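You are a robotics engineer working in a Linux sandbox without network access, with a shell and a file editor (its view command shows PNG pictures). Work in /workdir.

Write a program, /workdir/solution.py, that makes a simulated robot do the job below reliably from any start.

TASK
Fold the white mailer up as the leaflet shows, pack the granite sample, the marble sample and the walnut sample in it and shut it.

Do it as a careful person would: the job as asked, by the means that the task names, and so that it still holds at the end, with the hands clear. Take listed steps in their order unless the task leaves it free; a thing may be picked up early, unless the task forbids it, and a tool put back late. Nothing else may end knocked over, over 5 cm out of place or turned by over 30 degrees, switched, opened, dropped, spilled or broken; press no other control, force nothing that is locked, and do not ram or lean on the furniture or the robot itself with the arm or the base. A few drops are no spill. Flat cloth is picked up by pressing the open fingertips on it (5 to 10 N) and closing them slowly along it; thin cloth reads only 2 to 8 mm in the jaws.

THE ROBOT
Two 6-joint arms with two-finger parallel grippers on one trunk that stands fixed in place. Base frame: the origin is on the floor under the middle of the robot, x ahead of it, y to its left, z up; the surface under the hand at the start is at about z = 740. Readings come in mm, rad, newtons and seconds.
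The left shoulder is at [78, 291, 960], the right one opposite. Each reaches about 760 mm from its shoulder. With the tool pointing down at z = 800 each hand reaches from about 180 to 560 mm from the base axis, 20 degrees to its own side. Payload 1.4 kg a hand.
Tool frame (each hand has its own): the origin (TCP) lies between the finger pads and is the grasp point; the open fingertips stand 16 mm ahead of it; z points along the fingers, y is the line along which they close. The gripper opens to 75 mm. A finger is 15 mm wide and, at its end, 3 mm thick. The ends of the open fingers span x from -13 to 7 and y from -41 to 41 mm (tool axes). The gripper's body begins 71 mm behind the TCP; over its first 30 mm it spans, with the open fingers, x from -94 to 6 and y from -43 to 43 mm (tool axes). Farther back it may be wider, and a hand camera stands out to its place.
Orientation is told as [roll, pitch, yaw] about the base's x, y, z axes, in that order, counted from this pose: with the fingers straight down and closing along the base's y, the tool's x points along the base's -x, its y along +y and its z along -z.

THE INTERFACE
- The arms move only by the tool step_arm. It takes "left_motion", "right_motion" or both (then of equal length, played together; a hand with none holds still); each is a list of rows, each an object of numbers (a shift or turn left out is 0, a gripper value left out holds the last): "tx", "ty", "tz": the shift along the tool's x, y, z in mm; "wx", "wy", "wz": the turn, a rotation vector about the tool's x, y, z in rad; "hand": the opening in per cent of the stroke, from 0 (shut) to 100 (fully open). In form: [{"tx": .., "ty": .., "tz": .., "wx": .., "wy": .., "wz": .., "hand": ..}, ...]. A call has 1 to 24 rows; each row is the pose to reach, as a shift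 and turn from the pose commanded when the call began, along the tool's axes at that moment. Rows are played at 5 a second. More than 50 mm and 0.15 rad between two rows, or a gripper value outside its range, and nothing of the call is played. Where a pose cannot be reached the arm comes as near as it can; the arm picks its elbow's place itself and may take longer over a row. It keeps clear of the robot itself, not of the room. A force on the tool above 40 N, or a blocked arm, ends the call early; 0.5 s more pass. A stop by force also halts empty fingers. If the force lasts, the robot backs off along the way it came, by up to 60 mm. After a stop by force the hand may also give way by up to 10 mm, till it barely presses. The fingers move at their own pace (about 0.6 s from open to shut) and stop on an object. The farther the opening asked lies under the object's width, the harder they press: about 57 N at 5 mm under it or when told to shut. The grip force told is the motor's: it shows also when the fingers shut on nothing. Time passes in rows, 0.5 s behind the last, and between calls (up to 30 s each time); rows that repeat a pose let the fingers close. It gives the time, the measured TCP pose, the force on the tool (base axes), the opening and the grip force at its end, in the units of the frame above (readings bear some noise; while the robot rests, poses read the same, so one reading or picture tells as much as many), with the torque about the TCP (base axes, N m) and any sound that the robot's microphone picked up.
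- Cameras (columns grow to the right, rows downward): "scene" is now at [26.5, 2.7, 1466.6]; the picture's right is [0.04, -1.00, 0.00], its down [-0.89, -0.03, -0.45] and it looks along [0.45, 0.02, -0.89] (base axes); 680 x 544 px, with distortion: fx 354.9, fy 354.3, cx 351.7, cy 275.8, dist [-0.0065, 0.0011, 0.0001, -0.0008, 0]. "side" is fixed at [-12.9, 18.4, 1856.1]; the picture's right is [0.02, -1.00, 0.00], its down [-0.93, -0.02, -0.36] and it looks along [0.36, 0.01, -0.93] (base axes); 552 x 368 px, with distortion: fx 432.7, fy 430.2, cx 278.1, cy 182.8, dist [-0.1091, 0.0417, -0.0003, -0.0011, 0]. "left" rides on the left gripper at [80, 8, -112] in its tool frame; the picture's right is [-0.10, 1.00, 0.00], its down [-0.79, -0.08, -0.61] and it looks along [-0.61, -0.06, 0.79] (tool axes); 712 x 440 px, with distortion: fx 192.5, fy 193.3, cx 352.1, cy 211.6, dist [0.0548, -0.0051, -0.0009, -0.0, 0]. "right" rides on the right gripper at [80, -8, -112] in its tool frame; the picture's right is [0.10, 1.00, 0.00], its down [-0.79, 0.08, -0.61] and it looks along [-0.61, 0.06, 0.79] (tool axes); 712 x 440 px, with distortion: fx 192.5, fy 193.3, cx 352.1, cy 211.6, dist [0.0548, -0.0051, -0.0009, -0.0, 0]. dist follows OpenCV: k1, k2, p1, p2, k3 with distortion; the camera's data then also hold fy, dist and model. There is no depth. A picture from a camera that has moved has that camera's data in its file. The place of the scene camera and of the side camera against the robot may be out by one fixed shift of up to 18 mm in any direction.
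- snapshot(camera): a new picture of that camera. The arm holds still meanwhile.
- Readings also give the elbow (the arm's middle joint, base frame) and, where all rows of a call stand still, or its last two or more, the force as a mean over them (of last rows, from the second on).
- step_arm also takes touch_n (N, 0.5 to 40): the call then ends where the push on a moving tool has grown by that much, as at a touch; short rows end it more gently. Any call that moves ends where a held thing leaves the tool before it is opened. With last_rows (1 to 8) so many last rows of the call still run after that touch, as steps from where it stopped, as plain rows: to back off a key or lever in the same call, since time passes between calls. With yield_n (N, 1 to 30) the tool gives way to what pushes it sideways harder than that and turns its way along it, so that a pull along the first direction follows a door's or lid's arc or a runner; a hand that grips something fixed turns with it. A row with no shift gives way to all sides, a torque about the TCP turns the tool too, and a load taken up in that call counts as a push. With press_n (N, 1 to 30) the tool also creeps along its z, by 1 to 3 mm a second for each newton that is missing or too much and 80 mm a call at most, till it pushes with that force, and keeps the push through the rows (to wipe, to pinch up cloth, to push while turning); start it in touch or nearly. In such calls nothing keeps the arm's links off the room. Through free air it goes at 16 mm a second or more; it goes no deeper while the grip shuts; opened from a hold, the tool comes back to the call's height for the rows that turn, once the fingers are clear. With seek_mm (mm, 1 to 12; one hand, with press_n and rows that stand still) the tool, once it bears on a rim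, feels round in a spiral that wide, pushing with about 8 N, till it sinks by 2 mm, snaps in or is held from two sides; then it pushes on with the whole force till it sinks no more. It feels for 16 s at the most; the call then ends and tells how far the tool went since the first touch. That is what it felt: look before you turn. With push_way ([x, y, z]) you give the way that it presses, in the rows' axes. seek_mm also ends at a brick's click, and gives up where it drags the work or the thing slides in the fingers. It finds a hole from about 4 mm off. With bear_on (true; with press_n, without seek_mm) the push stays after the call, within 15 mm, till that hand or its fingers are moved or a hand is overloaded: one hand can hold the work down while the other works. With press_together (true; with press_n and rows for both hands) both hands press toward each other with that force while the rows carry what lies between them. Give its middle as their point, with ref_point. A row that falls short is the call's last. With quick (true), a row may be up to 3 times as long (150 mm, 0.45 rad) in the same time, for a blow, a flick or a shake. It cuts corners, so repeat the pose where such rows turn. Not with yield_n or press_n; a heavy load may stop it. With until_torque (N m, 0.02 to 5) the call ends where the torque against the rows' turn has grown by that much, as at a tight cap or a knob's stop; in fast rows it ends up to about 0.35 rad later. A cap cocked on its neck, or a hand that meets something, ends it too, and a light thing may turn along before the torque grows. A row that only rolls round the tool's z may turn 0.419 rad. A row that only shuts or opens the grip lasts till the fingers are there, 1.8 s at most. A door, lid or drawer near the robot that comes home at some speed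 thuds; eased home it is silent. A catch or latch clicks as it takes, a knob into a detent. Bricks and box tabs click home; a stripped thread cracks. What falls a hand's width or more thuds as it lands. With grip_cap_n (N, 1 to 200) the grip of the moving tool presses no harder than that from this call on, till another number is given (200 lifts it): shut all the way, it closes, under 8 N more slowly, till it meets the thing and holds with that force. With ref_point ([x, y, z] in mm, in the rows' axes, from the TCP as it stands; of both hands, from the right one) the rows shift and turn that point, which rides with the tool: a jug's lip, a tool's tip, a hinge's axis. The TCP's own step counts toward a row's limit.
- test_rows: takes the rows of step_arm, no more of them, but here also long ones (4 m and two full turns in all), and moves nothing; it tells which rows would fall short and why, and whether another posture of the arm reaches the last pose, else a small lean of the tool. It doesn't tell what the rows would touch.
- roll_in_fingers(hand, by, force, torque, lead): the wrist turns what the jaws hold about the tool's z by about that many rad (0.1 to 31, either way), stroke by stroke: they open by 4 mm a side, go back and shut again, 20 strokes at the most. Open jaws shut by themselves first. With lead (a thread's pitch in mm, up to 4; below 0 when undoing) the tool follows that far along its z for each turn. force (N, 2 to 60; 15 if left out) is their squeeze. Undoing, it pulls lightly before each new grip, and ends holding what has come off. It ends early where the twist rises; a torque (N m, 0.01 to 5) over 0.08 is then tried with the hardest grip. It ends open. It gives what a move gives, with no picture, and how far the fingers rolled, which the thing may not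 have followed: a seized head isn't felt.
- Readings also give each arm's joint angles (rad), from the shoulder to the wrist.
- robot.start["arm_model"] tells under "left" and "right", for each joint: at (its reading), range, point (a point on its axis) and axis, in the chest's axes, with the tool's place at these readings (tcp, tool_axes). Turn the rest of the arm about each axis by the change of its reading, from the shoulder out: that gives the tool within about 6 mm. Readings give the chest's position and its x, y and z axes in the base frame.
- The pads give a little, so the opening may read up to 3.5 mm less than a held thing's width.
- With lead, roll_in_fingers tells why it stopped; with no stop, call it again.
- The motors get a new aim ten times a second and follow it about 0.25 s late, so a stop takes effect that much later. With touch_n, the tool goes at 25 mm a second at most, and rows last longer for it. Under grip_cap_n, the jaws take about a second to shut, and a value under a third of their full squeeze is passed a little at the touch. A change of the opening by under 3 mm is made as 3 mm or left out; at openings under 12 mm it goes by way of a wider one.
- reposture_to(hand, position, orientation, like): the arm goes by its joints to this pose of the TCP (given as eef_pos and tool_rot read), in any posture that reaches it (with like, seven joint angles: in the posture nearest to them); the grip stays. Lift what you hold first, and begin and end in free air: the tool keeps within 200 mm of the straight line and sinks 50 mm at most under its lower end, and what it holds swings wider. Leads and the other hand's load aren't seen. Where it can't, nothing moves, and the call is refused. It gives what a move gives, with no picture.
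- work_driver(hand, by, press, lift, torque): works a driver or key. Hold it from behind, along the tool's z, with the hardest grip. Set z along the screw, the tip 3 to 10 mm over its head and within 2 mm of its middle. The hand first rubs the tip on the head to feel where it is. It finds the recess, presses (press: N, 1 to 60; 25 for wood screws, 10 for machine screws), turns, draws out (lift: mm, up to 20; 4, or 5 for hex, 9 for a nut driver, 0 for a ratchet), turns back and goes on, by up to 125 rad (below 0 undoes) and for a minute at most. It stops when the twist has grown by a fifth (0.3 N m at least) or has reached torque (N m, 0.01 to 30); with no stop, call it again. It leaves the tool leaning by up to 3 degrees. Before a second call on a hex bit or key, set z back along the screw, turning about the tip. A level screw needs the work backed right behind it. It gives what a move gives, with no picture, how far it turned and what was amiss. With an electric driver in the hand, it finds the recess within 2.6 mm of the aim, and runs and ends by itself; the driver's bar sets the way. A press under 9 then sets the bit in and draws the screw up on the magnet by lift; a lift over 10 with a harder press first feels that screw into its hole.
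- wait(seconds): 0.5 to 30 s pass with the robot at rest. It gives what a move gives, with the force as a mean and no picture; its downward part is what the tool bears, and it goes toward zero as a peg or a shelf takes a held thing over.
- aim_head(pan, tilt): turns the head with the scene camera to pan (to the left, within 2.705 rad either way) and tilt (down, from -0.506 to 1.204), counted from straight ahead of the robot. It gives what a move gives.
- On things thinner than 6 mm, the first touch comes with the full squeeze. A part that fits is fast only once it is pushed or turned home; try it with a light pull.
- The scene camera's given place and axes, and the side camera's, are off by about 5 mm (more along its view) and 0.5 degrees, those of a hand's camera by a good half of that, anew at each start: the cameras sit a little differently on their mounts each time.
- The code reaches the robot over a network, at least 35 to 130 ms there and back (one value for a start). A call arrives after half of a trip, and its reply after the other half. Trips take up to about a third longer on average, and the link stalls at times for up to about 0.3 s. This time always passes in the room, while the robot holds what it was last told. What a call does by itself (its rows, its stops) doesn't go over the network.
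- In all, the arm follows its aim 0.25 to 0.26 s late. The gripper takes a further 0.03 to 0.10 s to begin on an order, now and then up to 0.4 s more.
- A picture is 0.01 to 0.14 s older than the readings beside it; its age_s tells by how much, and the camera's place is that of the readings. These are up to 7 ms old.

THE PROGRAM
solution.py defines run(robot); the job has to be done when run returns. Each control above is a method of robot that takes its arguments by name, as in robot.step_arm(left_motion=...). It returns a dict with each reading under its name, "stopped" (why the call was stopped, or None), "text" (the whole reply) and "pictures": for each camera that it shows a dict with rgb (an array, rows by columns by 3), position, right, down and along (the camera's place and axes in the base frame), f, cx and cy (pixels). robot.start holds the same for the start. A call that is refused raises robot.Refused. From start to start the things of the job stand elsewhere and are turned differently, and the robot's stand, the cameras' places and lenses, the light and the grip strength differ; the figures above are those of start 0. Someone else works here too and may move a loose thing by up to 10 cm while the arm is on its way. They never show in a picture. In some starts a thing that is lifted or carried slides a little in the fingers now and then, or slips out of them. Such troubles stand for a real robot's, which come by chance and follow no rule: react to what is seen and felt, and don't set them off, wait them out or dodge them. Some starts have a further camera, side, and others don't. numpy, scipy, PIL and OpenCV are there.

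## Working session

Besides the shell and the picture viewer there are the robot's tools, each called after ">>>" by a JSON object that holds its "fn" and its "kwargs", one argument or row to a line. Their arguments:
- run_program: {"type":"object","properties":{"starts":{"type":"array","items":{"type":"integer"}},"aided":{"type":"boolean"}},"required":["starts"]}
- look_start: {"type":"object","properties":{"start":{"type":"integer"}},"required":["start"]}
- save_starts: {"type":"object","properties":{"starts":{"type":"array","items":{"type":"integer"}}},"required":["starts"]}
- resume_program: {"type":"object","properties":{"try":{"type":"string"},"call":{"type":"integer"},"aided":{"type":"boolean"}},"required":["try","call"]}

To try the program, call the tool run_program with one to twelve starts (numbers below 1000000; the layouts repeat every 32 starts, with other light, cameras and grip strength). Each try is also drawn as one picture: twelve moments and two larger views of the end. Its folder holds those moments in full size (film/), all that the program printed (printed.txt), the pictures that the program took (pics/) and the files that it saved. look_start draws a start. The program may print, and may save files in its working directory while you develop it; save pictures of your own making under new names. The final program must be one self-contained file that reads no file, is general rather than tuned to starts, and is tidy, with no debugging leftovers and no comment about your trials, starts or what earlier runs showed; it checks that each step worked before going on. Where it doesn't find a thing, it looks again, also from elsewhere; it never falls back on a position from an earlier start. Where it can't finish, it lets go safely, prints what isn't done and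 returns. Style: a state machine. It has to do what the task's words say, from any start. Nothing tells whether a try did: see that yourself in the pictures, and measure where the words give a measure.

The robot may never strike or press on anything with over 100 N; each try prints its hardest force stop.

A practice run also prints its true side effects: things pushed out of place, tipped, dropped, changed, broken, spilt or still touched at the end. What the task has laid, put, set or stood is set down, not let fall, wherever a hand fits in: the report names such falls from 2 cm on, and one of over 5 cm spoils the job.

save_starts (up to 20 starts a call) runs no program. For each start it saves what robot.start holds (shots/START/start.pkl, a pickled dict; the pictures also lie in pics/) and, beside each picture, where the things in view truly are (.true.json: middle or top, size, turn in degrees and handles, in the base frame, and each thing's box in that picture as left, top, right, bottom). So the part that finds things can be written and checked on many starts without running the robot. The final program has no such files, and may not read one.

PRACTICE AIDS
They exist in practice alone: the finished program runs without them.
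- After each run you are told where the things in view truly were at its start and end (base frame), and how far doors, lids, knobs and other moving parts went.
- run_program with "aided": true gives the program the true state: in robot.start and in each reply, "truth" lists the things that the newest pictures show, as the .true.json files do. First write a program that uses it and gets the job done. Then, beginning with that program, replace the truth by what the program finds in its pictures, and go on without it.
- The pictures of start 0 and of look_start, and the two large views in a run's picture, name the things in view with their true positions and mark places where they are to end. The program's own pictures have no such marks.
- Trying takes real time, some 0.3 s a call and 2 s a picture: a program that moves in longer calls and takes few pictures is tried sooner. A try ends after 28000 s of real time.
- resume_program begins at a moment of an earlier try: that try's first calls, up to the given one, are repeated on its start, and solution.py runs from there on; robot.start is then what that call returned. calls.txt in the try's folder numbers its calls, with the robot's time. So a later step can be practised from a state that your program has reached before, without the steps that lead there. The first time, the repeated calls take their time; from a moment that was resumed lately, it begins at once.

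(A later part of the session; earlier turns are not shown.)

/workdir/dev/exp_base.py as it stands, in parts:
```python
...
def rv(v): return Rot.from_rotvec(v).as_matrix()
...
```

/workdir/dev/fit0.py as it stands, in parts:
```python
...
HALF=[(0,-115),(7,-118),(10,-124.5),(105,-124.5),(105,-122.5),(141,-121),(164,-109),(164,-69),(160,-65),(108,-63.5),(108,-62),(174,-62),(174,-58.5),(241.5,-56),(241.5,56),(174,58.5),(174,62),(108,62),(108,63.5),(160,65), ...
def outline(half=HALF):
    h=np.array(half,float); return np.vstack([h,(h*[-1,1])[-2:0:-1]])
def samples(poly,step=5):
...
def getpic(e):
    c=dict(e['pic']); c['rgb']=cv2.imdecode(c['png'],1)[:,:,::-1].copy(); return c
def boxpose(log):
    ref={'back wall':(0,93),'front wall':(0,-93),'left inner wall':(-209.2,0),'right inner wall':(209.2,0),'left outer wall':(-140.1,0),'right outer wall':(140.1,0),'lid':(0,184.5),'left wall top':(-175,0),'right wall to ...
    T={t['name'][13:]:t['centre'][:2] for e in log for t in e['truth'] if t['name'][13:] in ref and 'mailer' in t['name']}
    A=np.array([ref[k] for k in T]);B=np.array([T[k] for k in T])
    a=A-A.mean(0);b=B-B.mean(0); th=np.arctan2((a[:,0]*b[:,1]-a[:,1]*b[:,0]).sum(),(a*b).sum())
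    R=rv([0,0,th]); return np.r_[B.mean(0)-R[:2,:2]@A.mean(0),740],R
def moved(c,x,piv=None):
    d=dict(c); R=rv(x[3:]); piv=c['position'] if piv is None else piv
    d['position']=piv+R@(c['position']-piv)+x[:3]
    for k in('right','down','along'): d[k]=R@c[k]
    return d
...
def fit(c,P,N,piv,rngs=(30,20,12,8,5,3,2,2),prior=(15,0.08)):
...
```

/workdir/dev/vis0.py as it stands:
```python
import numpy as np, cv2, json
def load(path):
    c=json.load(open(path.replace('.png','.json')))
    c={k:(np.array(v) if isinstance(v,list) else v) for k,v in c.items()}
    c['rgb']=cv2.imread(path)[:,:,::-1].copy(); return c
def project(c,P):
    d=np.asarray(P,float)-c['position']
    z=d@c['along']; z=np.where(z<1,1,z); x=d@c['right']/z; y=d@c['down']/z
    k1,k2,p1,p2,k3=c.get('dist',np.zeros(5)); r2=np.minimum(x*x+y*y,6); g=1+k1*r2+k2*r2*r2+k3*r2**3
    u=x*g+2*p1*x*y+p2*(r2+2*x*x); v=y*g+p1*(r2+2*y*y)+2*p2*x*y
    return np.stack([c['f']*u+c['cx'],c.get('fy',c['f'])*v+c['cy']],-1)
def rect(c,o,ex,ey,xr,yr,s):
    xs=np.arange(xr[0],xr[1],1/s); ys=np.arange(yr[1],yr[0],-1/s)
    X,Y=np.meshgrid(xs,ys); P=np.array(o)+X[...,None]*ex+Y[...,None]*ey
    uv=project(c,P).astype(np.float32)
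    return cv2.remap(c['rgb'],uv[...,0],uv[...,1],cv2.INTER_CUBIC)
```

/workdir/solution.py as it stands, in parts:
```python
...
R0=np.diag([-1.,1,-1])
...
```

```bash
cd /workdir; cat > dev/fit1.py <<'EOF'
from fit0 import *
from scipy.optimize import least_squares
import os
# refine outline: mean signed residual (mm) per outline segment end
half=np.array(HALF,float)
logs={st:pickle.load(open(f'/workdir/runs/005_start{st}/log.pkl','rb')) for st in (0,12,14)}
for rep in range(3):
    poly=outline(half); P0,N0,I=samples(poly,4); nh=len(half)
    rows=[];rhs=[];out={}
    for st,log in logs.items():
        o,Rb=boxpose(log); P=P0@Rb.T+o; N=N0@Rb.T
        for i,e in enumerate(log):
            c=getpic(e); h=e['cam']
            piv=np.array(e['read'][h+'_eef_pos']) if h!='scene' else c['position']
            x,idx,r,A,nv,tgt=fit(c,P,N,piv,prior=(50,0.3) if 0 else (15,0.08))
            out[st,i]=dict(x=x,idx=idx,r=r,A=A,nv=nv,inl=(abs(r)<1.5).sum(),tgt=tgt)
            d=moved(c,x,piv); uv=project(d,P[idx]); g=project(d,P[idx]+N[idx])-uv; T=np.cross(N[idx],[0,0,1]); tv=project(d,P[idx]+T)-uv; tv/=np.linalg.norm(tv,axis=1)[:,None]
            sc=abs(g[:,0]*tv[:,1]-g[:,1]*tv[:,0])
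            for k,j in enumerate(idx):
                if abs(r[k])>2.5 or sc[k]<0.4: continue
                s,t=I[j]; s=int(s); row=np.zeros(2*nh)
                for v,w in ((s,1-t),((s+1)%len(poly),t)):
                    m=1 if v<nh else -1; vv=v if v<nh else 2*(nh-1)-v
                    row[2*vv]+=w*N0[j,0]*m; row[2*vv+1]+=w*N0[j,1]
                wt=1/np.sqrt(1+r[k]**2)
                rows.append(row*sc[k]*wt); rhs.append(-r[k]*wt)
    A=np.array(rows);b=np.array(rhs); dv=np.linalg.solve(A.T@A+3*np.eye(2*nh),A.T@b).reshape(-1,2); dv[[0,-1],0]=0
    half+=dv; print(np.sqrt((b**2).mean()),abs(dv).max())
print([tuple(float(x) for x in v) for v in half.round(1)])
pickle.dump(out,open('/workdir/dev/fits0.pkl','wb'))
EOF
cd dev; time python3 fit1.py
cat > fit2.py <<'EOF'
from fit0 import *
from scipy.optimize import least_squares
PT=np.array([[60,300,919],[80,300,960],[80,300,1224],[325,300,1284],[399,300,1284],[399,300,1284.]]); Q0=np.array([0,0,np.pi/2,0,np.pi/2,0])
def fk(h,q):
    s=1 if h=='left' else -1
    AX=np.array([[0,0,-s],[0,1,0],[0,1,0],[0,1,0],[0,0,s],[-s,0,0.]]); R=np.eye(3);t=np.zeros(3);pts=[];axs=[]
    for a,p,d in zip(AX,PT*[1,s,1],q-Q0):
        pts.append(R@p+t);axs.append(R@a); Ri=rv(a*d); t=R@(p-Ri@p)+t; R=R@Ri
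    return R@[565.3,300*s,1240]+t,R@np.array([[0,0,1],[0,1,0],[-1,0,0.]]),np.array(pts),np.array(axs)
def grav(h,q):
    p,R,pts,axs=fk(h,q)
    coms=[pts[0],(pts[1]+pts[2])/2,(pts[2]+pts[3])/2,(pts[3]+pts[4])/2,pts[4]+R[:,2]*20,p+R@[-35,0,-90]]; m=[.1,1.47,.98,.47,.4,.75]
    return np.array([sum(np.cross(coms[k]-pts[j],[0,0,-9.81e-3*m[k]])@axs[j] for k in range(j,6)) for j in range(6)])
if __name__=='__main__':
  F=pickle.load(open('fits0.pkl','rb'))
  for st in (0,12,14):
    log=pickle.load(open(f'/workdir/runs/005_start{st}/log.pkl','rb'))
    for h in('left','right'):
        D=[];prev=None
        for i,e in enumerate(log):
            if e['cam']!=h: continue
            q=np.delete(np.array(e['read'][h+'_joint angles']),2); p,R,pts,axs=fk(h,q); f=F[st,i]
            dirn=np.sign(q-prev) if prev is not None else np.zeros(6); prev=q
            J=np.vstack([np.cross(axs,p-pts).T,axs.T]); Jc=np.block([[R,np.zeros((3,3))],[np.zeros((3,3)),R]])
            Jb=np.eye(6); Jb[:3,3:]=np.cross(np.eye(3),p-pts[0]).T
            g=grav(h,q)
            if f['inl']<110: continue
            C=np.linalg.inv(f['A'])*1.0+np.diag([.3**2]*3+[.001**2]*3); L=np.linalg.cholesky(np.linalg.inv(C)).T
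            D.append(dict(x=f['x'],L=L,off=J,cam=Jc,base=Jb,g=J*g,sg=J*np.tanh(g/0.05),dirn=J*dirn,lin=J*(q-Q0),err=np.linalg.norm(p-e['read'][h+'_eef_pos'])))
        pri=dict(off=[.05]*6,cam=[4]*3+[.01]*3,base=[5]*3+[.02]*3,g=[.02]*6,sg=[.02]*6,dirn=[.02]*6,lin=[.02]*6)
        for keys in (['off','cam'],['off','cam','base'],['off','cam','g'],['off','cam','sg'],['off','cam','dirn'],['off','cam','lin'],['off','cam','g','sg','dirn','base']):
            M=[np.hstack([d[k] for k in keys]) for d in D]; A=np.vstack([d['L']@m for d,m in zip(D,M)]); b=np.concatenate([d['L']@d['x'] for d in D]); pr=np.concatenate([pri[k] for k in keys])
            th=np.linalg.solve(A.T@A+np.diag(1/pr**2),A.T@b); r=np.array([d['x']-m@th for d,m in zip(D,M)])
            print(st,h,'+'.join(keys).ljust(24),'chi %.2f'%np.sqrt(((A@th-b)**2).mean()),r[:,:3].std(0),np.degrees(r[:,3:].std(0)),np.degrees(th[12:18]) if len(keys)==3 else np.degrees(th[:6]))
EOF
python3 fit2.py
```

```text
0.38597616408028157 1.7718911929084824
0.2982510597565214 0.8730792451542122
0.2666106593890209 0.44221122285699155
[(0.0, -115.0), (7.0, -118.0), (10.0, -124.8), (105.0, -124.7), (105.0, -122.9), (139.0, -120.5), (164.0, -106.8), (163.9, -69.0), (160.0, -65.0), (108.0, -63.5), (108.0, -62.0), (174.0, -63.1), (174.0, -59.1), (241.4, -55.7), (241.1, 56.2), (174.0, 59.1), (174.0, 63.0), (108.0, 62.0), (108.0, 63.5), (160.0, 65.0), (163.6, 69.0), (163.5, 106.8), (138.4, 120.7), (105.0, 123.2), (100.0, 124.5), (100.1, 127.6), (114.5, 132.2), (129.2, 144.4), (142.0, 161.3), (152.0, 178.4), (152.1, 219.1), (98.9, 237.8), (98.5, 245.0), (93.2, 245.0), (93.0, 284.8), (86.7, 295.7), (75.5, 301.8), (0.0, 302.0)]
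0 left off+cam                  chi 2.73 [0.98 1.97 0.93] [0.28 0.22 0.17] [ 0.19 -0.29  0.9  -1.97 -0.71 -2.19]
0 left off+cam+base             chi 1.61 [0.72 0.98 0.56] [0.19 0.14 0.15] [-379.39    2.28   -1.67    0.38   -0.42    0.05]
0 left off+cam+g                chi 2.34 [0.7  1.87 0.77] [0.29 0.16 0.16] [0.   0.08 0.03 0.26 0.99 1.34]
0 left off+cam+sg               chi 2.68 [0.94 1.92 0.99] [0.3  0.2  0.15] [ 0.   -0.05  0.13  0.01  0.09  0.15]
0 left off+cam+dirn             chi 2.53 [0.89 1.89 0.88] [0.29 0.19 0.17] [ 0.02  0.02 -0.05  0.03 -0.08 -0.  ]
0 left off+cam+lin              chi 2.35 [0.79 1.7  0.84] [0.29 0.17 0.17] [ 0.27  0.31 -0.24 -0.27 -0.44 -0.08]
0 left off+cam+g+sg+dirn+base   chi 1.41 [0.69 0.96 0.54] [0.14 0.12 0.14] [-0.36  0.07 -0.22 -1.56 -1.16 -2.6 ]
0 right off+cam                  chi 4.07 [1.9  2.33 2.01] [0.28 0.19 0.18] [ 0.8  -1.28  3.04 -4.55  1.22  3.51]
0 right off+cam+base             chi 1.73 [0.83 1.13 0.58] [0.19 0.12 0.18] [-652.74 -151.12   17.79   -0.13   -0.61    0.04]
0 right off+cam+g                chi 2.90 [1.41 2.1  1.01] [0.34 0.24 0.18] [0.   0.17 0.07 0.17 1.11 0.44]
0 right off+cam+sg               chi 3.89 [1.8  2.25 1.97] [0.31 0.22 0.17] [ 0.   -0.17  0.43 -0.16  0.06  0.22]
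0 right off+cam+dirn             chi 3.72 [1.8  2.14 1.79] [0.3  0.2  0.17] [ 0.04  0.14 -0.    0.03 -0.07 -0.05]
0 right off+cam+lin              chi 2.63 [1.17 1.65 1.16] [0.26 0.24 0.27] [ 0.69  0.61 -0.72 -0.7  -0.37 -0.13]
0 right off+cam+g+sg+dirn+base   chi 1.47 [0.66 1.12 0.5 ] [0.15 0.11 0.18] [ 0.25  0.31 -0.41 -3.05  1.02  3.15]
12 left off+cam                  chi 3.66 [1.7  1.37 1.57] [0.27 0.26 0.19] [-0.19  2.13 -2.24  2.3   1.76 -3.95]
12 left off+cam+base             chi 1.90 [0.7  1.55 0.68] [0.21 0.17 0.17] [ 617.11  -69.36 -174.16    0.52   -0.37   -0.05]
12 left off+cam+g                chi 2.71 [1.17 1.19 1.09] [0.32 0.15 0.2 ] [ 0.   -0.08  0.1   0.61 -0.61  0.74]
12 left off+cam+sg               chi 3.30 [1.47 1.3  1.59] [0.29 0.21 0.21] [ 0.    0.3  -0.33  0.3  -0.11  0.19]
12 left off+cam+dirn             chi 3.30 [1.5  1.33 1.44] [0.27 0.2  0.19] [-0.05  0.    0.05 -0.14  0.07 -0.06]
12 left off+cam+lin              chi 2.65 [1.07 1.24 1.05] [0.31 0.19 0.21] [-0.35 -0.62  0.03 -0.35  0.38 -0.06]
12 left off+cam+g+sg+dirn+base   chi 1.61 [0.65 1.33 0.69] [0.17 0.11 0.14] [ 0.29  0.62  0.12  1.66  1.19 -3.3 ]
12 right off+cam                  chi 2.57 [0.79 1.22 0.81] [0.23 0.21 0.25] [-0.68  0.72 -0.34  0.7  -0.02  1.87]
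12 right off+cam+base             chi 1.65 [0.59 1.22 0.49] [0.2  0.15 0.18] [ 325.1  -135.91 -165.53   -0.43   -0.68   -0.02]
12 right off+cam+g                chi 2.29 [0.65 1.25 0.75] [0.21 0.15 0.24] [ 0.   -0.01  0.14  0.36  0.16  0.43]
12 right off+cam+sg               chi 2.41 [0.74 1.23 0.78] [0.22 0.17 0.24] [ 0.    0.09 -0.05  0.22  0.02  0.06]
12 right off+cam+dirn             chi 2.29 [0.72 1.24 0.81] [0.23 0.17 0.2 ] [-0.09 -0.04 -0.02 -0.07  0.01 -0.04]
12 right off+cam+lin              chi 2.32 [0.72 1.29 0.76] [0.22 0.16 0.25] [-0.39 -0.49 -0.35 -0.42 -0.05 -0.02]
12 right off+cam+g+sg+dirn+base   chi 1.18 [0.58 1.04 0.45] [0.11 0.1  0.12] [-0.08  0.22  0.12  0.68 -0.51  2.58]
14 left off+cam                  chi 3.25 [0.99 1.52 1.2 ] [0.27 0.33 0.19] [-0.96  0.69 -0.53  1.65  0.04  2.21]
14 left off+cam+base             chi 1.71 [0.85 0.94 0.47] [0.2  0.18 0.15] [520.23  85.52 -80.75   0.34  -0.04   0.02]
14 left off+cam+g                chi 2.64 [0.98 1.41 0.71] [0.32 0.29 0.19] [ 0.   -0.01  0.07  0.56  0.44 -1.72]
14 left off+cam+sg               chi 2.91 [1.05 1.47 0.98] [0.29 0.28 0.19] [ 0.    0.08 -0.1   0.24  0.04  0.02]
14 left off+cam+dirn             chi 2.96 [1.03 1.32 1.07] [0.3  0.3  0.19] [-0.06 -0.04 -0.   -0.13 -0.03 -0.01]
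14 left off+cam+lin              chi 2.69 [0.99 1.28 0.76] [0.3  0.32 0.19] [-0.39 -0.21  0.06 -0.32 -0.33  0.02]
14 left off+cam+g+sg+dirn+base   chi 1.32 [0.94 0.75 0.46] [0.12 0.17 0.13] [-0.08 -0.16  0.48  1.5  -0.25  3.02]
14 right off+cam                  chi 2.42 [1.14 0.91 0.77] [0.2  0.21 0.17] [ 0.16  0.99 -0.6   0.48  1.64 -0.68]
14 right off+cam+base             chi 1.84 [0.83 1.02 0.63] [0.22 0.16 0.14] [ 245.09  -66.17 -121.84   -0.42   -0.26    0.09]
14 right off+cam+g                chi 1.92 [0.98 0.94 0.77] [0.14 0.12 0.17] [ 0.    0.01  0.03  0.66  0.39 -0.26]
14 right off+cam+sg               chi 1.88 [0.86 0.95 0.78] [0.15 0.14 0.17] [ 0.    0.12 -0.12  0.25  0.04 -0.02]
14 right off+cam+dirn             chi 2.19 [1.1  0.97 0.8 ] [0.18 0.19 0.11] [-0.05 -0.02 -0.01 -0.1  -0.02 -0.11]
14 right off+cam+lin              chi 2.03 [1.01 0.88 0.85] [0.16 0.14 0.14] [ 0.12 -0.24 -0.36 -0.78 -0.14 -0.14]
14 right off+cam+g+sg+dirn+base   chi 1.23 [0.59 0.93 0.53] [0.13 0.12 0.11] [ 0.47  0.43 -0.64  0.91  1.34 -0.29]
real	0m29.070s
user	0m29.248s
sys	0m0.311s
```

```bash
cd /workdir
mkdir -p dev/lib; cat > dev/lib/a_kin.py <<'EOF'
import math

import cv2
import numpy as np
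from scipy.ndimage import map_coordinates
from scipy.spatial.transform import Rotation

# ---------------------------------------------------------------- geometry

TABLE = 740.0
EX, EY, EZ = np.eye(3)
DOWN = np.diag([-1.0, 1.0, -1.0])


def vec(*values):
    return np.array(values, float)


def unit(v):
    return v / (np.linalg.norm(v) + 1e-12)


def cross(a, b):
    return np.array([a[1] * b[2] - a[2] * b[1], a[2] * b[0] - a[0] * b[2], a[0] * b[1] - a[1] * b[0]])


def rot(v):
    """Rotation matrix of a rotation vector."""
    return cv2.Rodrigues(np.asarray(v, float))[0]


def rotvec(R):
    return Rotation.from_matrix(R).as_rotvec()


def turn(axis, degrees):
    return rot(axis * math.radians(degrees))


def wrap(degrees):
    return (degrees + 180.0) % 360.0 - 180.0


def blend(a, b, t):
    """The pose a fraction t of the way from pose a to pose b."""
    return a[0] + (b[0] - a[0]) * t, a[1] @ rot(rotvec(a[1].T @ b[1]) * t)


# ---------------------------------------------------------------- arms

JOINT_LOW = vec(-2.583, -1.536, 0.035, -1.536, 0.035, -2.059)
JOINT_HIGH = vec(3.019, 2.059, 3.054, 1.536, 3.107, 2.059)
JOINT_ZERO = vec(0, 0, math.pi / 2, 0, math.pi / 2, 0)
JOINT_POINTS = vec([60, 300, 919], [80, 300, 960], [80, 300, 1224], [325, 300, 1284], [399, 300, 1284],
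                   [399, 300, 1284])
LINK_MASSES = vec(0.1, 1.47, 0.98, 0.47, 0.4, 0.75)
TIP = vec(0.0, 0.0, 16.0)

# Spread of the calibration terms: joint offsets, sag, play, base shift and tilt, camera mount.
ARM_SPREAD = np.concatenate([[0.015, 0.02, 0.025, 0.04, 0.03, 0.05], [1e-6, 0.001, 0.001, 0.008, 0.008, 0.01],
                             [1e-6, 0.002, 0.002, 0.003, 0.002, 0.002], [10, 10, 5], [0.008] * 3,
                             [3, 3, 3], [0.006] * 3])


def forward(side, q):
    """TCP place and axes, and the joints' points and axes, at joint angles q."""
    axes = vec([0, 0, -side], [0, 1, 0], [0, 1, 0], [0, 1, 0], [0, 0, side], [-side, 0, 0])
    R, t, points, turned = np.eye(3), np.zeros(3), [], []
    for axis, point, angle in zip(axes, JOINT_POINTS * [1, side, 1], q - JOINT_ZERO):
        points.append(R @ point + t)
        turned.append(R @ axis)
        step = rot(axis * angle)
        t = R @ (point - step @ point) + t
        R = R @ step
    tool = R @ vec([0, 0, 1], [0, 1, 0], [-1, 0, 0])
    return R @ vec(565.3, 300 * side, 1240) + t, tool, np.array(points), np.array(turned)


def inverse(side, p, R):
    """Joint angles that put the TCP at p with axes R, or None."""
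    wrist = p - 166.3 * R[:, 2] - 44 * R[:, 0] - vec(60, 300 * side, 960)
    swing = math.atan2(wrist[1], wrist[0])
    out = vec(math.cos(swing), math.sin(swing), 0)
    normal = vec(-out[1], out[0], 0)
    lean = float(np.clip(R[:, 2] @ normal, -1, 1))
    link = unit(R[:, 2] - lean * normal)
    wrist = wrist - 74 * link
    r, h = wrist @ out - 20, wrist[2]
    upper, lower, crank = 264.0, math.hypot(245, 60), math.atan2(60, 245)
    cosine = (r * r + h * h - upper ** 2 - lower ** 2) / (2 * upper * lower)
    if abs(cosine) > 1:
        return None
    bend = math.acos(cosine)
    rise = math.atan2(h, r) + math.atan2(lower * math.sin(bend), upper + lower * cosine)
    pitch = (rise - bend - crank - math.atan2(link[2], link @ out) + math.pi) % (2 * math.pi) - math.pi
    x0 = cross(normal, link)
    roll = math.atan2(R[:, 0] @ cross(R[:, 2], x0), R[:, 0] @ x0)
    return vec(-side * swing, math.pi / 2 - rise, bend + crank, pitch, math.pi / 2 + side * math.asin(lean),
               -side * roll)


def joint_room(q):
    """How far (rad) the nearest joint is from its limit."""
    return -1.0 if q is None else float(min((q - JOINT_LOW).min(), (JOINT_HIGH - q).min()))


def gravity_torques(side, q):
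    p, R, points, axes = forward(side, q)
    centres = np.array([points[0], (points[1] + points[2]) / 2, (points[2] + points[3]) / 2,
                        (points[3] + points[4]) / 2, points[4] + 20 * R[:, 2], p + R @ vec(-35, 0, -90)])
    mass = np.cumsum(LINK_MASSES[::-1])[::-1]
    lever = np.cumsum((centres * LINK_MASSES[:, None])[::-1], 0)[::-1] - points * mass[:, None]
    return 9.81e-3 * (lever[:, 0] * axes[:, 1] - lever[:, 1] * axes[:, 0])


class Arm:
    """One arm: its calibration, its commanded pose and its last readings. Poses are those of the fingertips."""

    def __init__(self, name):
        self.name = name
        self.side = 1 if name == "left" else -1
        self.terms = np.zeros(len(ARM_SPREAD))
        self.trim = np.zeros(3)
        self.grip = 75.0
        self.command = self.read = self.joints = self.force = self.gap = self.aim = None

    def take(self, reply):
        angles = Rotation.from_euler("xyz", reply[self.name + "_tool_rot"])
        self.read = vec(*reply[self.name + "_eef_pos"]), angles.as_matrix() @ DOWN
        self.joints = np.delete(vec(*reply[self.name + "_joint angles"]), 2)
        self.force = vec(*reply[self.name + "_contact_force"])
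        self.gap = reply[self.name + "_finger_gap"]

    def true_tcp(self, q, terms=None):
        c = self.terms if terms is None else terms
        torque = gravity_torques(self.side, q)
        p, R, points, _ = forward(self.side, q + c[:6] + c[6:12] * torque + c[12:18] * np.tanh(torque / 0.05))
        tilt = rot(c[21:24])
        return points[0] + tilt @ (p - points[0]) + c[18:21], tilt @ R

    def pose(self):
        """Where the fingertips truly are."""
        p, R = self.true_tcp(self.joints)
        p = p + self.read[0] - forward(self.side, self.joints)[0]
        return p + R @ TIP, R

    def solve(self, pose):
        """The TCP pose to command, and its joint angles, for a true fingertip pose."""
        goal, axes = pose[0] - pose[1] @ TIP, pose[1]
        p, R = goal, axes
        for _ in range(3):
            q = inverse(self.side, p, R)
            if q is None:
                return p, R, None
            at, turned = self.true_tcp(q)
            p, R = p + goal - at, axes @ turned.T @ R
        return p, R, inverse(self.side, p, R)

    def room(self, pose):
        return joint_room(self.solve(pose)[2])

    def resync(self):
        self.command, self.aim, self.trim = self.read, self.pose(), np.zeros(3)

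EOF
cat > dev/lib/x_rig.py <<'EOF'
import pickle, time
np.set_printoptions(precision=1,suppress=True,linewidth=170)
class Rig:
    def __init__(s,robot):
        s.robot=robot; s.L=Arm('left'); s.R=Arm('right'); s.arms=(s.L,s.R); s.log=[]; s.n=0
        s.take(robot.start)
        for a in s.arms: a.resync(); a.grip=a.gap
    def take(s,r):
        s.last=r
        for a in s.arms: a.take(r)
    def rows(s,a,way,speed,spin):
        out=[]; cur=a.aim; g=a.grip
        for w in way:
            pose=(w[0],w[1]); g2=w[2] if len(w)>2 else g
            n=max(1,math.ceil(np.linalg.norm(pose[0]-cur[0])/speed-1e-6),math.ceil(np.linalg.norm(rotvec(cur[1].T@pose[1]))/spin-1e-6))
            for i in range(1,n+1): out.append((*blend(cur,pose,i/n),g+(g2-g)*i/n))
            cur=pose; g=g2
        return out
    def move(s,*jobs,speed=25,spin=0.11,**opt):
        jobs=[(a,s.rows(a,w if isinstance(w,list) else [w],speed,spin)) for a,w in jobs]
        n=max(len(r) for a,r in jobs)
        for a,r in jobs: r+= [r[-1]]*(n-len(r))
        for k in range(0,n,24):
            args={}; ends=[]
            for a,r in jobs:
                rows=[]; p0,R0=a.command
                for p,R,g in r[k:k+24]:
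                    pc,Rc,q=a.solve((p+a.trim,R))
                    if joint_room(q)<0.005: raise RuntimeError(f'unreachable {a.name} {p} {q}')
                    rows.append(dict(zip(('tx','ty','tz','wx','wy','wz','hand'),map(float,[*(R0.T@(pc-p0)),*rotvec(R0.T@Rc),min(100,max(0,g/0.75))]))))
                args[a.name+'_motion']=rows; ends.append((a,(pc,Rc),(p,R),g))
            s.take(s.robot.step_arm(**args,**opt)); s.n+=1
            for a,c,aim,g in ends: a.command=c; a.aim=aim; a.grip=g
            extra=[l for l in s.last['text'].split('\n') if ':' not in l or not l.startswith(('left','right','clock','chest','head'))]
            if extra: print('   [%d]'%s.n,extra)
            if s.last['stopped']:
                for a,*_ in ends: a.resync()
                return False
        return True
    def settle(s,a,tol=0.7,tries=3):
        for _ in range(tries):
            e=a.aim[0]-a.pose()[0]
            if np.linalg.norm(e)<tol: break
            a.trim=a.trim+e*0.9; s.move((a,a.aim))
    def snap(s,cam):
        r=s.robot.snapshot(camera=cam); s.n+=1; c=dict(r['pictures'][cam]); c['png']=cv2.imencode('.png',c['rgb'][:,:,::-1])[1]; d=dict(c); d.pop('rgb')
        s.truth=r.get('truth')
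        s.log.append(dict(cam=cam,pic=d,n=s.n,truth=s.truth,read={k:v for k,v in s.last.items() if k not in('pictures','truth')},pose={a.name:a.pose() for a in s.arms}))
        return c
    def save(s): pickle.dump(s.log,open('log.pkl','wb'))
SHORT={'front wall':'F','back wall':'B','lid':'LID','tuck flap':'T','left front ear':'lfe','right front ear':'rfe','left back ear':'lbe','right back ear':'rbe','left outer wall':'lo','left wall top':'lt','left inner wall':'li','right outer wall':'ro','right wall top':'rt','right inner wall':'ri','left lid wing':'lw','right lid wing':'rw'}
def tell(rig,label,cam='scene'):
    rig.snap(cam); T={t['name'][13:]:t for t in rig.truth or [] if t['name'].startswith('white mailer')}
    m=T.get('',{})
    print(f'[{rig.n}]',label,'|',m.get('centre'),m.get('yaw'),m.get('tilt') or '','|',' '.join(f"{v}={T[k]['now']:.0f}" for k,v in SHORT.items() if k in T and abs(T[k]['now'])>0.6),'| unseen',' '.join(v for k,v in SHORT.items() if k not in T))
def tool(z,x=None,y=None):
    z=unit(np.array(z,float))
    if x is not None:
        x=np.array(x,float); x=unit(x-(x@z)*z); y=cross(z,x)
    else:
        y=np.array(y,float); y=unit(y-(y@z)*z); x=cross(y,z)
    return np.array([x,y,z]).T
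EOF
cat > dev/cal_off.py <<'EOF'
import sys; sys.path.insert(0,'/workdir/dev')
import pickle, fit0
exec(open('/workdir/dev/lib/a_kin.py').read())
np.set_printoptions(precision=2,suppress=True,linewidth=170)
F=pickle.load(open('/workdir/dev/fits0.pkl','rb')); out={}
for st in (0,12,14):
    log=pickle.load(open(f'/workdir/runs/005_start{st}/log.pkl','rb')); o,Rb=fit0.boxpose(log); out[st]=dict(o=o.round(2).tolist(),yaw=round(float(np.degrees(rotvec(Rb)[2])),2))
    for h in('left','right'):
        a=Arm(h); D=[]
        for i,e in enumerate(log):
            if e['cam']!=h or F[st,i]['inl']<110: continue
            a.take(e['read']); f=F[st,i]; p,R=forward(a.side,a.joints)[:2]
            C=np.linalg.inv(f['A'])+np.diag([.3**2]*3+[.001**2]*3)
            D.append((a.joints,p,R,f['x'],np.linalg.cholesky(np.linalg.inv(C)).T))
        def res(c):
            r=[]
            for q,p,R,x,L in D:
                pt,Rt=a.true_tcp(q,c); pt=pt+Rt@c[24:27]; Rt=Rt@rot(c[27:30])
                r.append(L@(np.r_[pt-p,rotvec(Rt@R.T)]-x))
            return np.r_[np.concatenate(r)/1.3,c/ARM_SPREAD]
        from scipy.optimize import least_squares
        s=least_squares(res,np.zeros(30),x_scale=ARM_SPREAD); c=s.x; out[st][h]=c.round(5).tolist()
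        print(st,h,np.sqrt((s.fun[:-30]**2).mean()).round(2),np.degrees(c[:18]),c[18:21],np.degrees(c[21:24]),c[24:27],np.degrees(c[27:]))
open('/workdir/dev/lib/x_cal.py','w').write('CAL='+repr(out)+'\n')
EOF
python3 dev/cal_off.py
cat > dev/mk.sh <<'EOF'
#!/bin/bash
cd /workdir/dev; cat lib/a_kin.py lib/x_rig.py lib/x_cal.py "$@" > ../solution.py; python3 -m py_compile ../solution.py
EOF
chmod +x dev/mk.sh
```

```text
0 left 1.12 [-0.32  0.08 -0.17 -1.57 -1.18 -2.65 -0.    0.03 -0.01  0.19  0.17  0.13 -0.    0.   -0.    0.08  0.07  0.09] [-6.83 -0.2   0.26] [ 0.24 -0.48  0.09] [ 0.18 -1.77  1.74] [-0.2  -0.17  0.06]
0 right 1.12 [ 0.23  0.2  -0.29 -2.89  1.15  3.2   0.    0.03  0.03  0.18 -0.06  0.11  0.    0.   -0.    0.06  0.09  0.08] [-11.73  -2.55   0.38] [-0.04 -0.6   0.07] [-2.81  2.61 -0.68] [ 0.36 -0.29  0.02]
12 left 1.26 [ 0.25  0.66  0.07  1.63  1.3  -3.41  0.   -0.    0.01  0.33  0.13 -0.03 -0.    0.01  0.    0.11  0.08  0.03] [ 8.94 -0.61  0.37] [ 0.31 -0.53 -0.07] [-4.35 -1.48  2.83] [0.03 0.12 0.06]
12 right 1.11 [-0.09  0.15  0.4   0.7  -0.57  2.61  0.    0.02  0.03  0.19  0.28 -0.01  0.    0.    0.    0.07  0.13 -0.03] [ 6.33 -2.31 -1.53] [-0.27 -0.87 -0.03] [-3.12  0.89  5.04] [-0.03  0.12  0.03]
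14 left 1.11 [-0.08 -0.16  0.5   1.55 -0.27  3.08 -0.    0.02 -0.    0.22  0.66  0.07  0.   -0.    0.    0.11  0.06  0.05] [ 8.83  1.76 -0.63] [ 0.02 -0.35  0.02] [ 5.53  1.78 -3.3 ] [-0.02 -0.17 -0.06]
14 right 1.11 [ 0.38  0.45 -0.68  0.94  1.34 -0.35 -0.    0.01 -0.03  0.29  0.37 -0.04 -0.    0.   -0.    0.16  0.   -0.04] [ 2.05 -1.82 -0.64] [-0.3  -0.28  0.11] [ 3.53  1.61 -3.99] [-0.07  0.05 -0.02]
```

```bash
cd /workdir; cat > dev/e1.py <<'EOF'
def run(robot):
    rig=Rig(robot); L,R=rig.L,rig.R; cal=CAL[0]
    for a in rig.arms: a.terms=np.array(cal[a.name]); a.resync()
    try:
        rig.move((L,(vec(400,40,860),tool([.3,0,-1],x=[-1,0,0]))),(R,(vec(330,-160,900),tool([0,0,-1],x=[-1,0,0]))))
        # finger close-ups: the right fingers in front of the left camera
        for k,(p,Rr,g) in enumerate([(vec(330,25,850),tool([0,1,-.7],x=[0,-1,0]),75),(vec(330,25,850),tool([0,1,-.7],x=[0,-1,0]),0),(vec(330,25,850),tool([0,1,-.7],x=[-1,0,0]),0),(vec(330,25,850),tool([0,1,-.7],x=[-1,0,0]),50)]):
            if k==0: rig.move((L,(vec(400,60,940),tool([0.1,0,-1],x=[-1,0,0]))))
            rig.move((R,(p,Rr,g))); rig.settle(R); rig.snap('left'); rig.snap('right')
        rig.move((L,(vec(300,330,900),DOWN)),(R,(vec(380,-200,850),DOWN,0)))
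        # stiffness and table touch
        for z,x in (([0,0,-1],[-1,0,0]),([.7,0,-1],[-1,0,0]),([0,.7,-1],[-1,0,0]),([0,.7,-1],[0,-1,0]),([0,-.5,-1],[0,-1,0])):
            Rr=tool(z,x=x); p=vec(400,-320,0)
            rig.move((R,(p+[0,0,775],Rr))); rig.move((R,(p+[0,0,750],Rr))); rig.settle(R)
            print('tool',z,x)
            for h in (746,743,740,737,734,730,725,720):
                rig.move((R,[(p+[0,0,h],Rr)]*3)); print('  ',h,R.pose()[0],np.degrees(rotvec(R.pose()[1]@Rr.T)),R.force)
            rig.move((R,(p+[0,0,775],Rr)))
    finally: rig.save()
EOF
dev/mk.sh e1.py
```

```text
(no output)
```

>>> {"fn": "run_program", "kwargs": {
  "starts": [0],
  "aided": true
}}

```text
start 0: the program ran to its end; ended at 95 s after 84 calls; force stops 4, the hardest at 53 N; side effects: none; picture: runs/006_start0/film.png
truly, at the start (base frame, mm): white mailer middle [340.0, -38.0, 741.0], turned -83.0 degrees; granite sample middle [283.0, 331.0, 749.0], turned -8.0 degrees; white mailer inside top [344.0, -37.0, 743.0], turned -83.0 degrees; marble sample middle [475.0, 270.0, 749.0], turned -80.0 degrees; walnut sample middle [514.0, -388.0, 749.0], turned 160.0 degrees; white mailer right front ear middle [266.0, -180.0, 741.0], turned to -0.0 degrees (shut 90.0, open 0.0); white mailer right outer wall middle [358.0, -176.0, 741.0], turned to 0.0 degrees (shut 90.0, open 0.0); white mailer right wall top middle [362.0, -211.0, 741.0], turned to 0.0 degrees (shut 90.0, open 0.0); white mailer front wall middle [248.0, -49.0, 741.0], turned to 0.0 degrees (shut 90.0, open 0.0); white mailer left inner wall middle [313.0, 170.0, 741.0], turned to 0.0 degrees (shut 90.0, open 0.0); white mailer right inner wall middle [366.0, -245.0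, 741.0], turned to 0.0 degrees (shut 90.0, open 0.0); white mailer left wall top middle [318.0, 136.0, 741.0], turned to 0.0 degrees (shut 90.0, open 0.0); white mailer left outer wall middle [322.0, 101.0, 741.0], turned to 0.0 degrees (shut 90.0, open 0.0); white mailer right back ear middle [448.0, -157.0, 741.0], turned to 0.0 degrees (shut 90.0, open 0.0); white mailer left front ear middle [232.0, 82.0, 741.0], turned to -0.0 degrees (shut 90.0, open 0.0); white mailer back wall middle [432.0, -26.0, 741.0], turned to -0.0 degrees (shut 90.0, open 0.0)
truly, at the end (base frame, mm): white mailer middle [340.0, -38.0, 741.0], turned -83.0 degrees; granite sample middle [283.0, 331.0, 749.0], turned -8.0 degrees; white mailer inside top [344.0, -37.0, 743.0], turned -83.0 degrees; marble sample middle [475.0, 270.0, 749.0], turned -80.0 degrees; walnut sample middle [514.0, -388.0, 749.0], turned 160.0 degrees; white mailer right inner wall middle [366.0, -245.0, 741.0], turned to 0.0 degrees (shut 90.0, open 0.0); white mailer right wall top middle [362.0, -211.0, 741.0], turned to 0.0 degrees (shut 90.0, open 0.0); white mailer right outer wall middle [358.0, -176.0, 741.0], turned to 0.0 degrees (shut 90.0, open 0.0); white mailer right back ear middle [448.0, -157.0, 741.0], turned to 0.0 degrees (shut 90.0, open 0.0); white mailer right front ear middle [266.0, -180.0, 741.0], turned to -0.0 degrees (shut 90.0, open 0.0); white mailer right lid wing middle [539.0, -134.0, 741.0], turned to 0.0 degrees (shut 90.0, open 0.0); white mailer left inner wall middle [313.0, 170.0, 741.0], turned to 0.0 degrees (shut 90.0, open 0.0); white mailer left wall top middle [318.0, 136.0, 741.0], turned to 0.0 degrees (shut 90.0, open 0.0); white mailer left outer wall middle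 [322.0, 101.0, 741.0], turned to 0.0 degrees (shut 90.0, open 0.0); white mailer back wall middle [432.0, -26.0, 741.0], turned to -0.0 degrees (shut 90.0, open 0.0); white mailer front wall middle [248.0, -49.0, 741.0], turned to 0.0 degrees (shut 90.0, open 0.0)
truly, parts that move: white mailer right front ear turns from 90 (shut) to 0 (open) degrees: -0 at the start, -0 to -0 on the way, -0 at the end; white mailer right outer wall turns from 90 (shut) to 0 (open) degrees: 0 at the start, 0 to 0 on the way, 0 at the end; white mailer right wall top turns from 90 (shut) to 0 (open) degrees: 0 at the start, 0 to 0 on the way, 0 at the end; white mailer front wall turns from 90 (shut) to 0 (open) degrees: 0 at the start, 0 to 0 on the way, 0 at the end; white mailer left inner wall turns from 90 (shut) to 0 (open) degrees: 0 at the start, 0 to 0 on the way, 0 at the end; white mailer right inner wall turns from 90 (shut) to 0 (open) degrees: 0 at the start, 0 to 0 on the way, 0 at the end; white mailer left wall top turns from 90 (shut) to 0 (open) degrees: 0 at the start, 0 to 0 on the way, 0 at the end; white mailer left outer wall turns from 90 (shut) to 0 (open) degrees: 0 at the start, 0 to 0 on the way, 0 at the end
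hardest at 53 N']
   725 [ 398.8 -318.1  738.2] [ 2.1  1.2 -1.1] [ 2.8 -9.8 18.7]
   [59] ['stops so far: 4, the hardest at 53 N']
   720 [ 397.4 -317.5  737.3] [ 2.6  1.9 -1.5] [  1.5 -11.4  24.2]
   [60] ['stops so far: 4, the hardest at 53 N']
   [61] ['stops so far: 4, the hardest at 53 N']
   [62] ['stops so far: 4, the hardest at 53 N']
   [63] ['stops so far: 4, the hardest at 53 N']
   [64] ['stops so far: 4, the hardest at 53 N']
tool [0, 0.7, -1] [0, -1, 0]
   [65] ['stops so far: 4, the hardest at 53 N']
   746 [ 399.3 -319.7  747.4] [-0.1  0.3 -0.1] [-0.2  0.1  1.7]
   [66] ['stops so far: 4, the hardest at 53 N']
   743 [ 399.4 -319.8  743.2] [-0.1  0.5 -0.1] [0.1 0.2 0.6]
   [67] ['stops so far: 4, the hardest at 53 N']
   740 [ 399.5 -319.2  742.6] [ 0.2  0.3 -0.1] [-0.6  0.5  6.8]
   [68] ['stops so far: 4, the hardest at 53 N']
   737 [ 399.7 -318.8  742.3] [ 0.4  0.5 -0.1] [-2.4 -1.7 10.2]
   [69] ['stops so far: 4, the hardest at 53 N']
   734 [ 399.9 -318.5  741.6] [ 0.9  0.4 -0.5] [ 0.  -2.9 15.6]
   [70] ['stops so far: 4, the hardest at 53 N']
   730 [ 399.5 -318.2  740.9] [ 1.2  0.6 -0.6] [-0.6 -5.4 22.6]
   [71] ['stops so far: 4, the hardest at 53 N']
   725 [ 396.4 -317.4  738.1] [ 1.6  1.5 -0.8] [-2.8 -6.  28.8]
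   [72] ['stops so far: 4, the hardest at 53 N']
   720 [ 395.2 -316.9  736. ] [ 1.9  2.  -1.1] [-3.2 -8.3 34.6]
   [73] ['stops so far: 4, the hardest at 53 N']
   [74] ['stops so far: 4, the hardest at 53 N']
   [75] ['stops so far: 4, the hardest at 53 N']
tool [0, -0.5, -1] [0, -1, 0]
   [76] ['stops so far: 4, the hardest at 53 N']
   746 [ 399.7 -320.6  745.8] [0.1 0.1 0. ] [-1.5 -0.7  1.7]
   [77] ['stops so far: 4, the hardest at 53 N']
   743 [ 399.4 -320.5  743.1] [ 0.1  0.  -0. ] [-0.2  0.8  0.8]
   [78] ['stops so far: 4, the hardest at 53 N']
   740 [ 399.5 -321.3  742.2] [-0.2  0.   0. ] [-1.9  1.2  3.6]
   [79] ['stops so far: 4, the hardest at 53 N']
   737 [ 399.6 -321.5  741.9] [-0.9 -0.1  0.2] [-1.3  2.1  8.5]
   [80] ['stops so far: 4, the hardest at 53 N']
   734 [ 399.7 -321.6  741.3] [-1.1 -0.1  0.3] [-2.6  6.2 12.3]
   [81] ['stops so far: 4, the hardest at 53 N']
   730 [ 399.6 -322.2  740.8] [-1.8  0.3  0.5] [-4.2 10.1 17.7]
   [82] ['stops so far: 4, the hardest at 53 N']
   725 [ 398.3 -322.7  739.7] [-2.5  0.6  0.7] [-3.1 14.3 25.2]
   [83] ['stops so far: 4, the hardest at 53 N']
   720 [ 396.5 -323.4  738.1] [-3.4  1.2  0.9] [-4.2 16.5 28.6]
   [84] ['stops so far: 4, the hardest at 53 N']
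```

```bash
cd /workdir; grep -v "stops so far: ., the hardest at ..\? N'\]$" runs/006_start0/printed.txt | head -40 | cut -c1-400; grep -i "stopped" runs/006_start0/printed.txt | cut -c1-500;  ls runs/006_start0/pics/*.png | xargs -n1 basename | tr '\n' ' '
```

```text
tool [0, 0, -1] [-1, 0, 0]
   746 [ 400.4 -320.4  747.3] [-0.2 -0.1 -0.1] [-0.1 -0.7  0.4]
   743 [ 400.1 -319.5  744.1] [-0.2 -0.2 -0.1] [-0.2 -1.1  0.3]
   740 [ 398.9 -319.5  740.6] [-0.2  0.  -0.1] [-1.9  0.1  1.5]
   737 [ 398.7 -319.9  738.8] [-0.2 -0.2 -0.2] [-2.1  0.1  4.3]
   734 [ 398.3 -320.1  738.3] [-0.2 -0.1 -0.2] [-2.4 -1.3 10.8]
   730 [ 398.3 -320.2  737.4] [-0.1  0.2 -0.2] [ 0.5 -0.1 18.7]
   725 [ 396.7 -319.6  736.3] [-0.2  0.7 -0.1] [ 0.6 -1.2 27. ]
   720 [ 393.5 -319.7  732.9] [-0.1  1.7 -0.1] [ 0.3 -0.3 29.3]
tool [0.7, 0, -1] [-1, 0, 0]
   746 [ 401.  -320.   745.9] [ 0.   0.1 -0. ] [-2.2  0.6  2.2]
   743 [ 400.9 -319.1  743.3] [-0.1  0.1 -0. ] [0.2 0.4 1.2]
   740 [ 400.6 -319.4  741.9] [-0.1  0.1 -0. ] [-8.1 -0.4 18.9]
   737 [ 400.3 -319.   740.6] [-0.1  0.   0.1] [-15.5  -1.   32.1]
   [45] ['stops so far: 1, the hardest at 44 N', 'stopped in row 3 (right hand): the force on the tool passed its limit at 44 N (the readings are from after the stop); the commanded pose is now the measured one']
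   734 [ 400.9 -320.   741.8] [-0.2 -0.1 -0. ] [-9.1  1.5 20.4]
   [46] ['stops so far: 2, the hardest at 49 N', 'stopped in row 2 (right hand): the force on the tool passed its limit at 49 N (the readings are from after the stop); the commanded pose is now the measured one']
   730 [ 401.1 -320.1  742.2] [-0.2 -0.3 -0. ] [-6.8 -0.2 12.5]
   [47] ['stops so far: 3, the hardest at 53 N', 'stopped in row 2 (right hand): the force on the tool passed its limit at 53 N (the readings are from after the stop); the commanded pose is now the measured one']
   725 [ 401.  -320.1  742.5] [-0.2 -0.4 -0. ] [-5.1  1.1  8.1]
   [48] ['stops so far: 4, the hardest at 53 N', 'stopped in row 2 (right hand): the force on the tool passed its limit at 49 N (the readings are from after the stop); the commanded pose is now the measured one']
   720 [ 400.9 -320.3  742.7] [-0.2 -0.7 -0. ] [-4.   0.5  6.5]
tool [0, 0.7, -1] [-1, 0, 0]
   746 [ 399.5 -320.4  745.8] [-0.2  0.2 -0.3] [-0.8  0.5  0.9]
   743 [ 399.8 -320.4  742.6] [-0.2  0.3 -0.3] [ 1.3 -0.1  1.4]
   740 [ 399.4 -320.3  740.8] [-0.2  0.3 -0.3] [1.2 0.5 3.8]
   737 [ 399.5 -318.8  740.3] [ 0.7  0.6 -0.3] [-2.  -0.8  7.2]
   734 [ 399.7 -318.7  739.8] [ 0.7  0.6 -0.5] [-0.6 -2.3 10.7]
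   730 [ 399.7 -318.4  739.4] [ 1.2  0.6 -0.7] [ 1.6 -5.9 14.2]
   725 [ 398.8 -318.1  738.2] [ 2.1  1.2 -1.1] [ 2.8 -9.8 18.7]
   720 [ 397.4 -317.5  737.3] [ 2.6  1.9 -1.5] [  1.5 -11.4  24.2]
tool [0, 0.7, -1] [0, -1, 0]
   746 [ 399.3 -319.7  747.4] [-0.1  0.3 -0.1] [-0.2  0.1  1.7]
   743 [ 399.4 -319.8  743.2] [-0.1  0.5 -0.1] [0.1 0.2 0.6]
   740 [ 399.5 -319.2  742.6] [ 0.2  0.3 -0.1] [-0.6  0.5  6.8]
   737 [ 399.7 -318.8  742.3] [ 0.4  0.5 -0.1] [-2.4 -1.7 10.2]
   734 [ 399.9 -318.5  741.6] [ 0.9  0.4 -0.5] [ 0.  -2.9 15.6]
   730 [ 399.5 -318.2  740.9] [ 1.2  0.6 -0.6] [-0.6 -5.4 22.6]
   725 [ 396.4 -317.4  738.1] [ 1.6  1.5 -0.8] [-2.8 -6.  28.8]
   720 [ 395.2 -316.9  736. ] [ 1.9  2.  -1.1] [-3.2 -8.3 34.6]
   [45] ['stops so far: 1, the hardest at 44 N', 'stopped in row 3 (right hand): the force on the tool passed its limit at 44 N (the readings are from after the stop); the commanded pose is now the measured one']
   [46] ['stops so far: 2, the hardest at 49 N', 'stopped in row 2 (right hand): the force on the tool passed its limit at 49 N (the readings are from after the stop); the commanded pose is now the measured one']
   [47] ['stops so far: 3, the hardest at 53 N', 'stopped in row 2 (right hand): the force on the tool passed its limit at 53 N (the readings are from after the stop); the commanded pose is now the measured one']
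   [48] ['stops so far: 4, the hardest at 53 N', 'stopped in row 2 (right hand): the force on the tool passed its limit at 49 N (the readings are from after the stop); the commanded pose is now the measured one']
000_left.png 000_right.png 000_scene.png 000_side.png 008_left.png 009_right.png 014_left.png 015_right.png 018_left.png 019_right.png 022_left.png 023_right.png 
```

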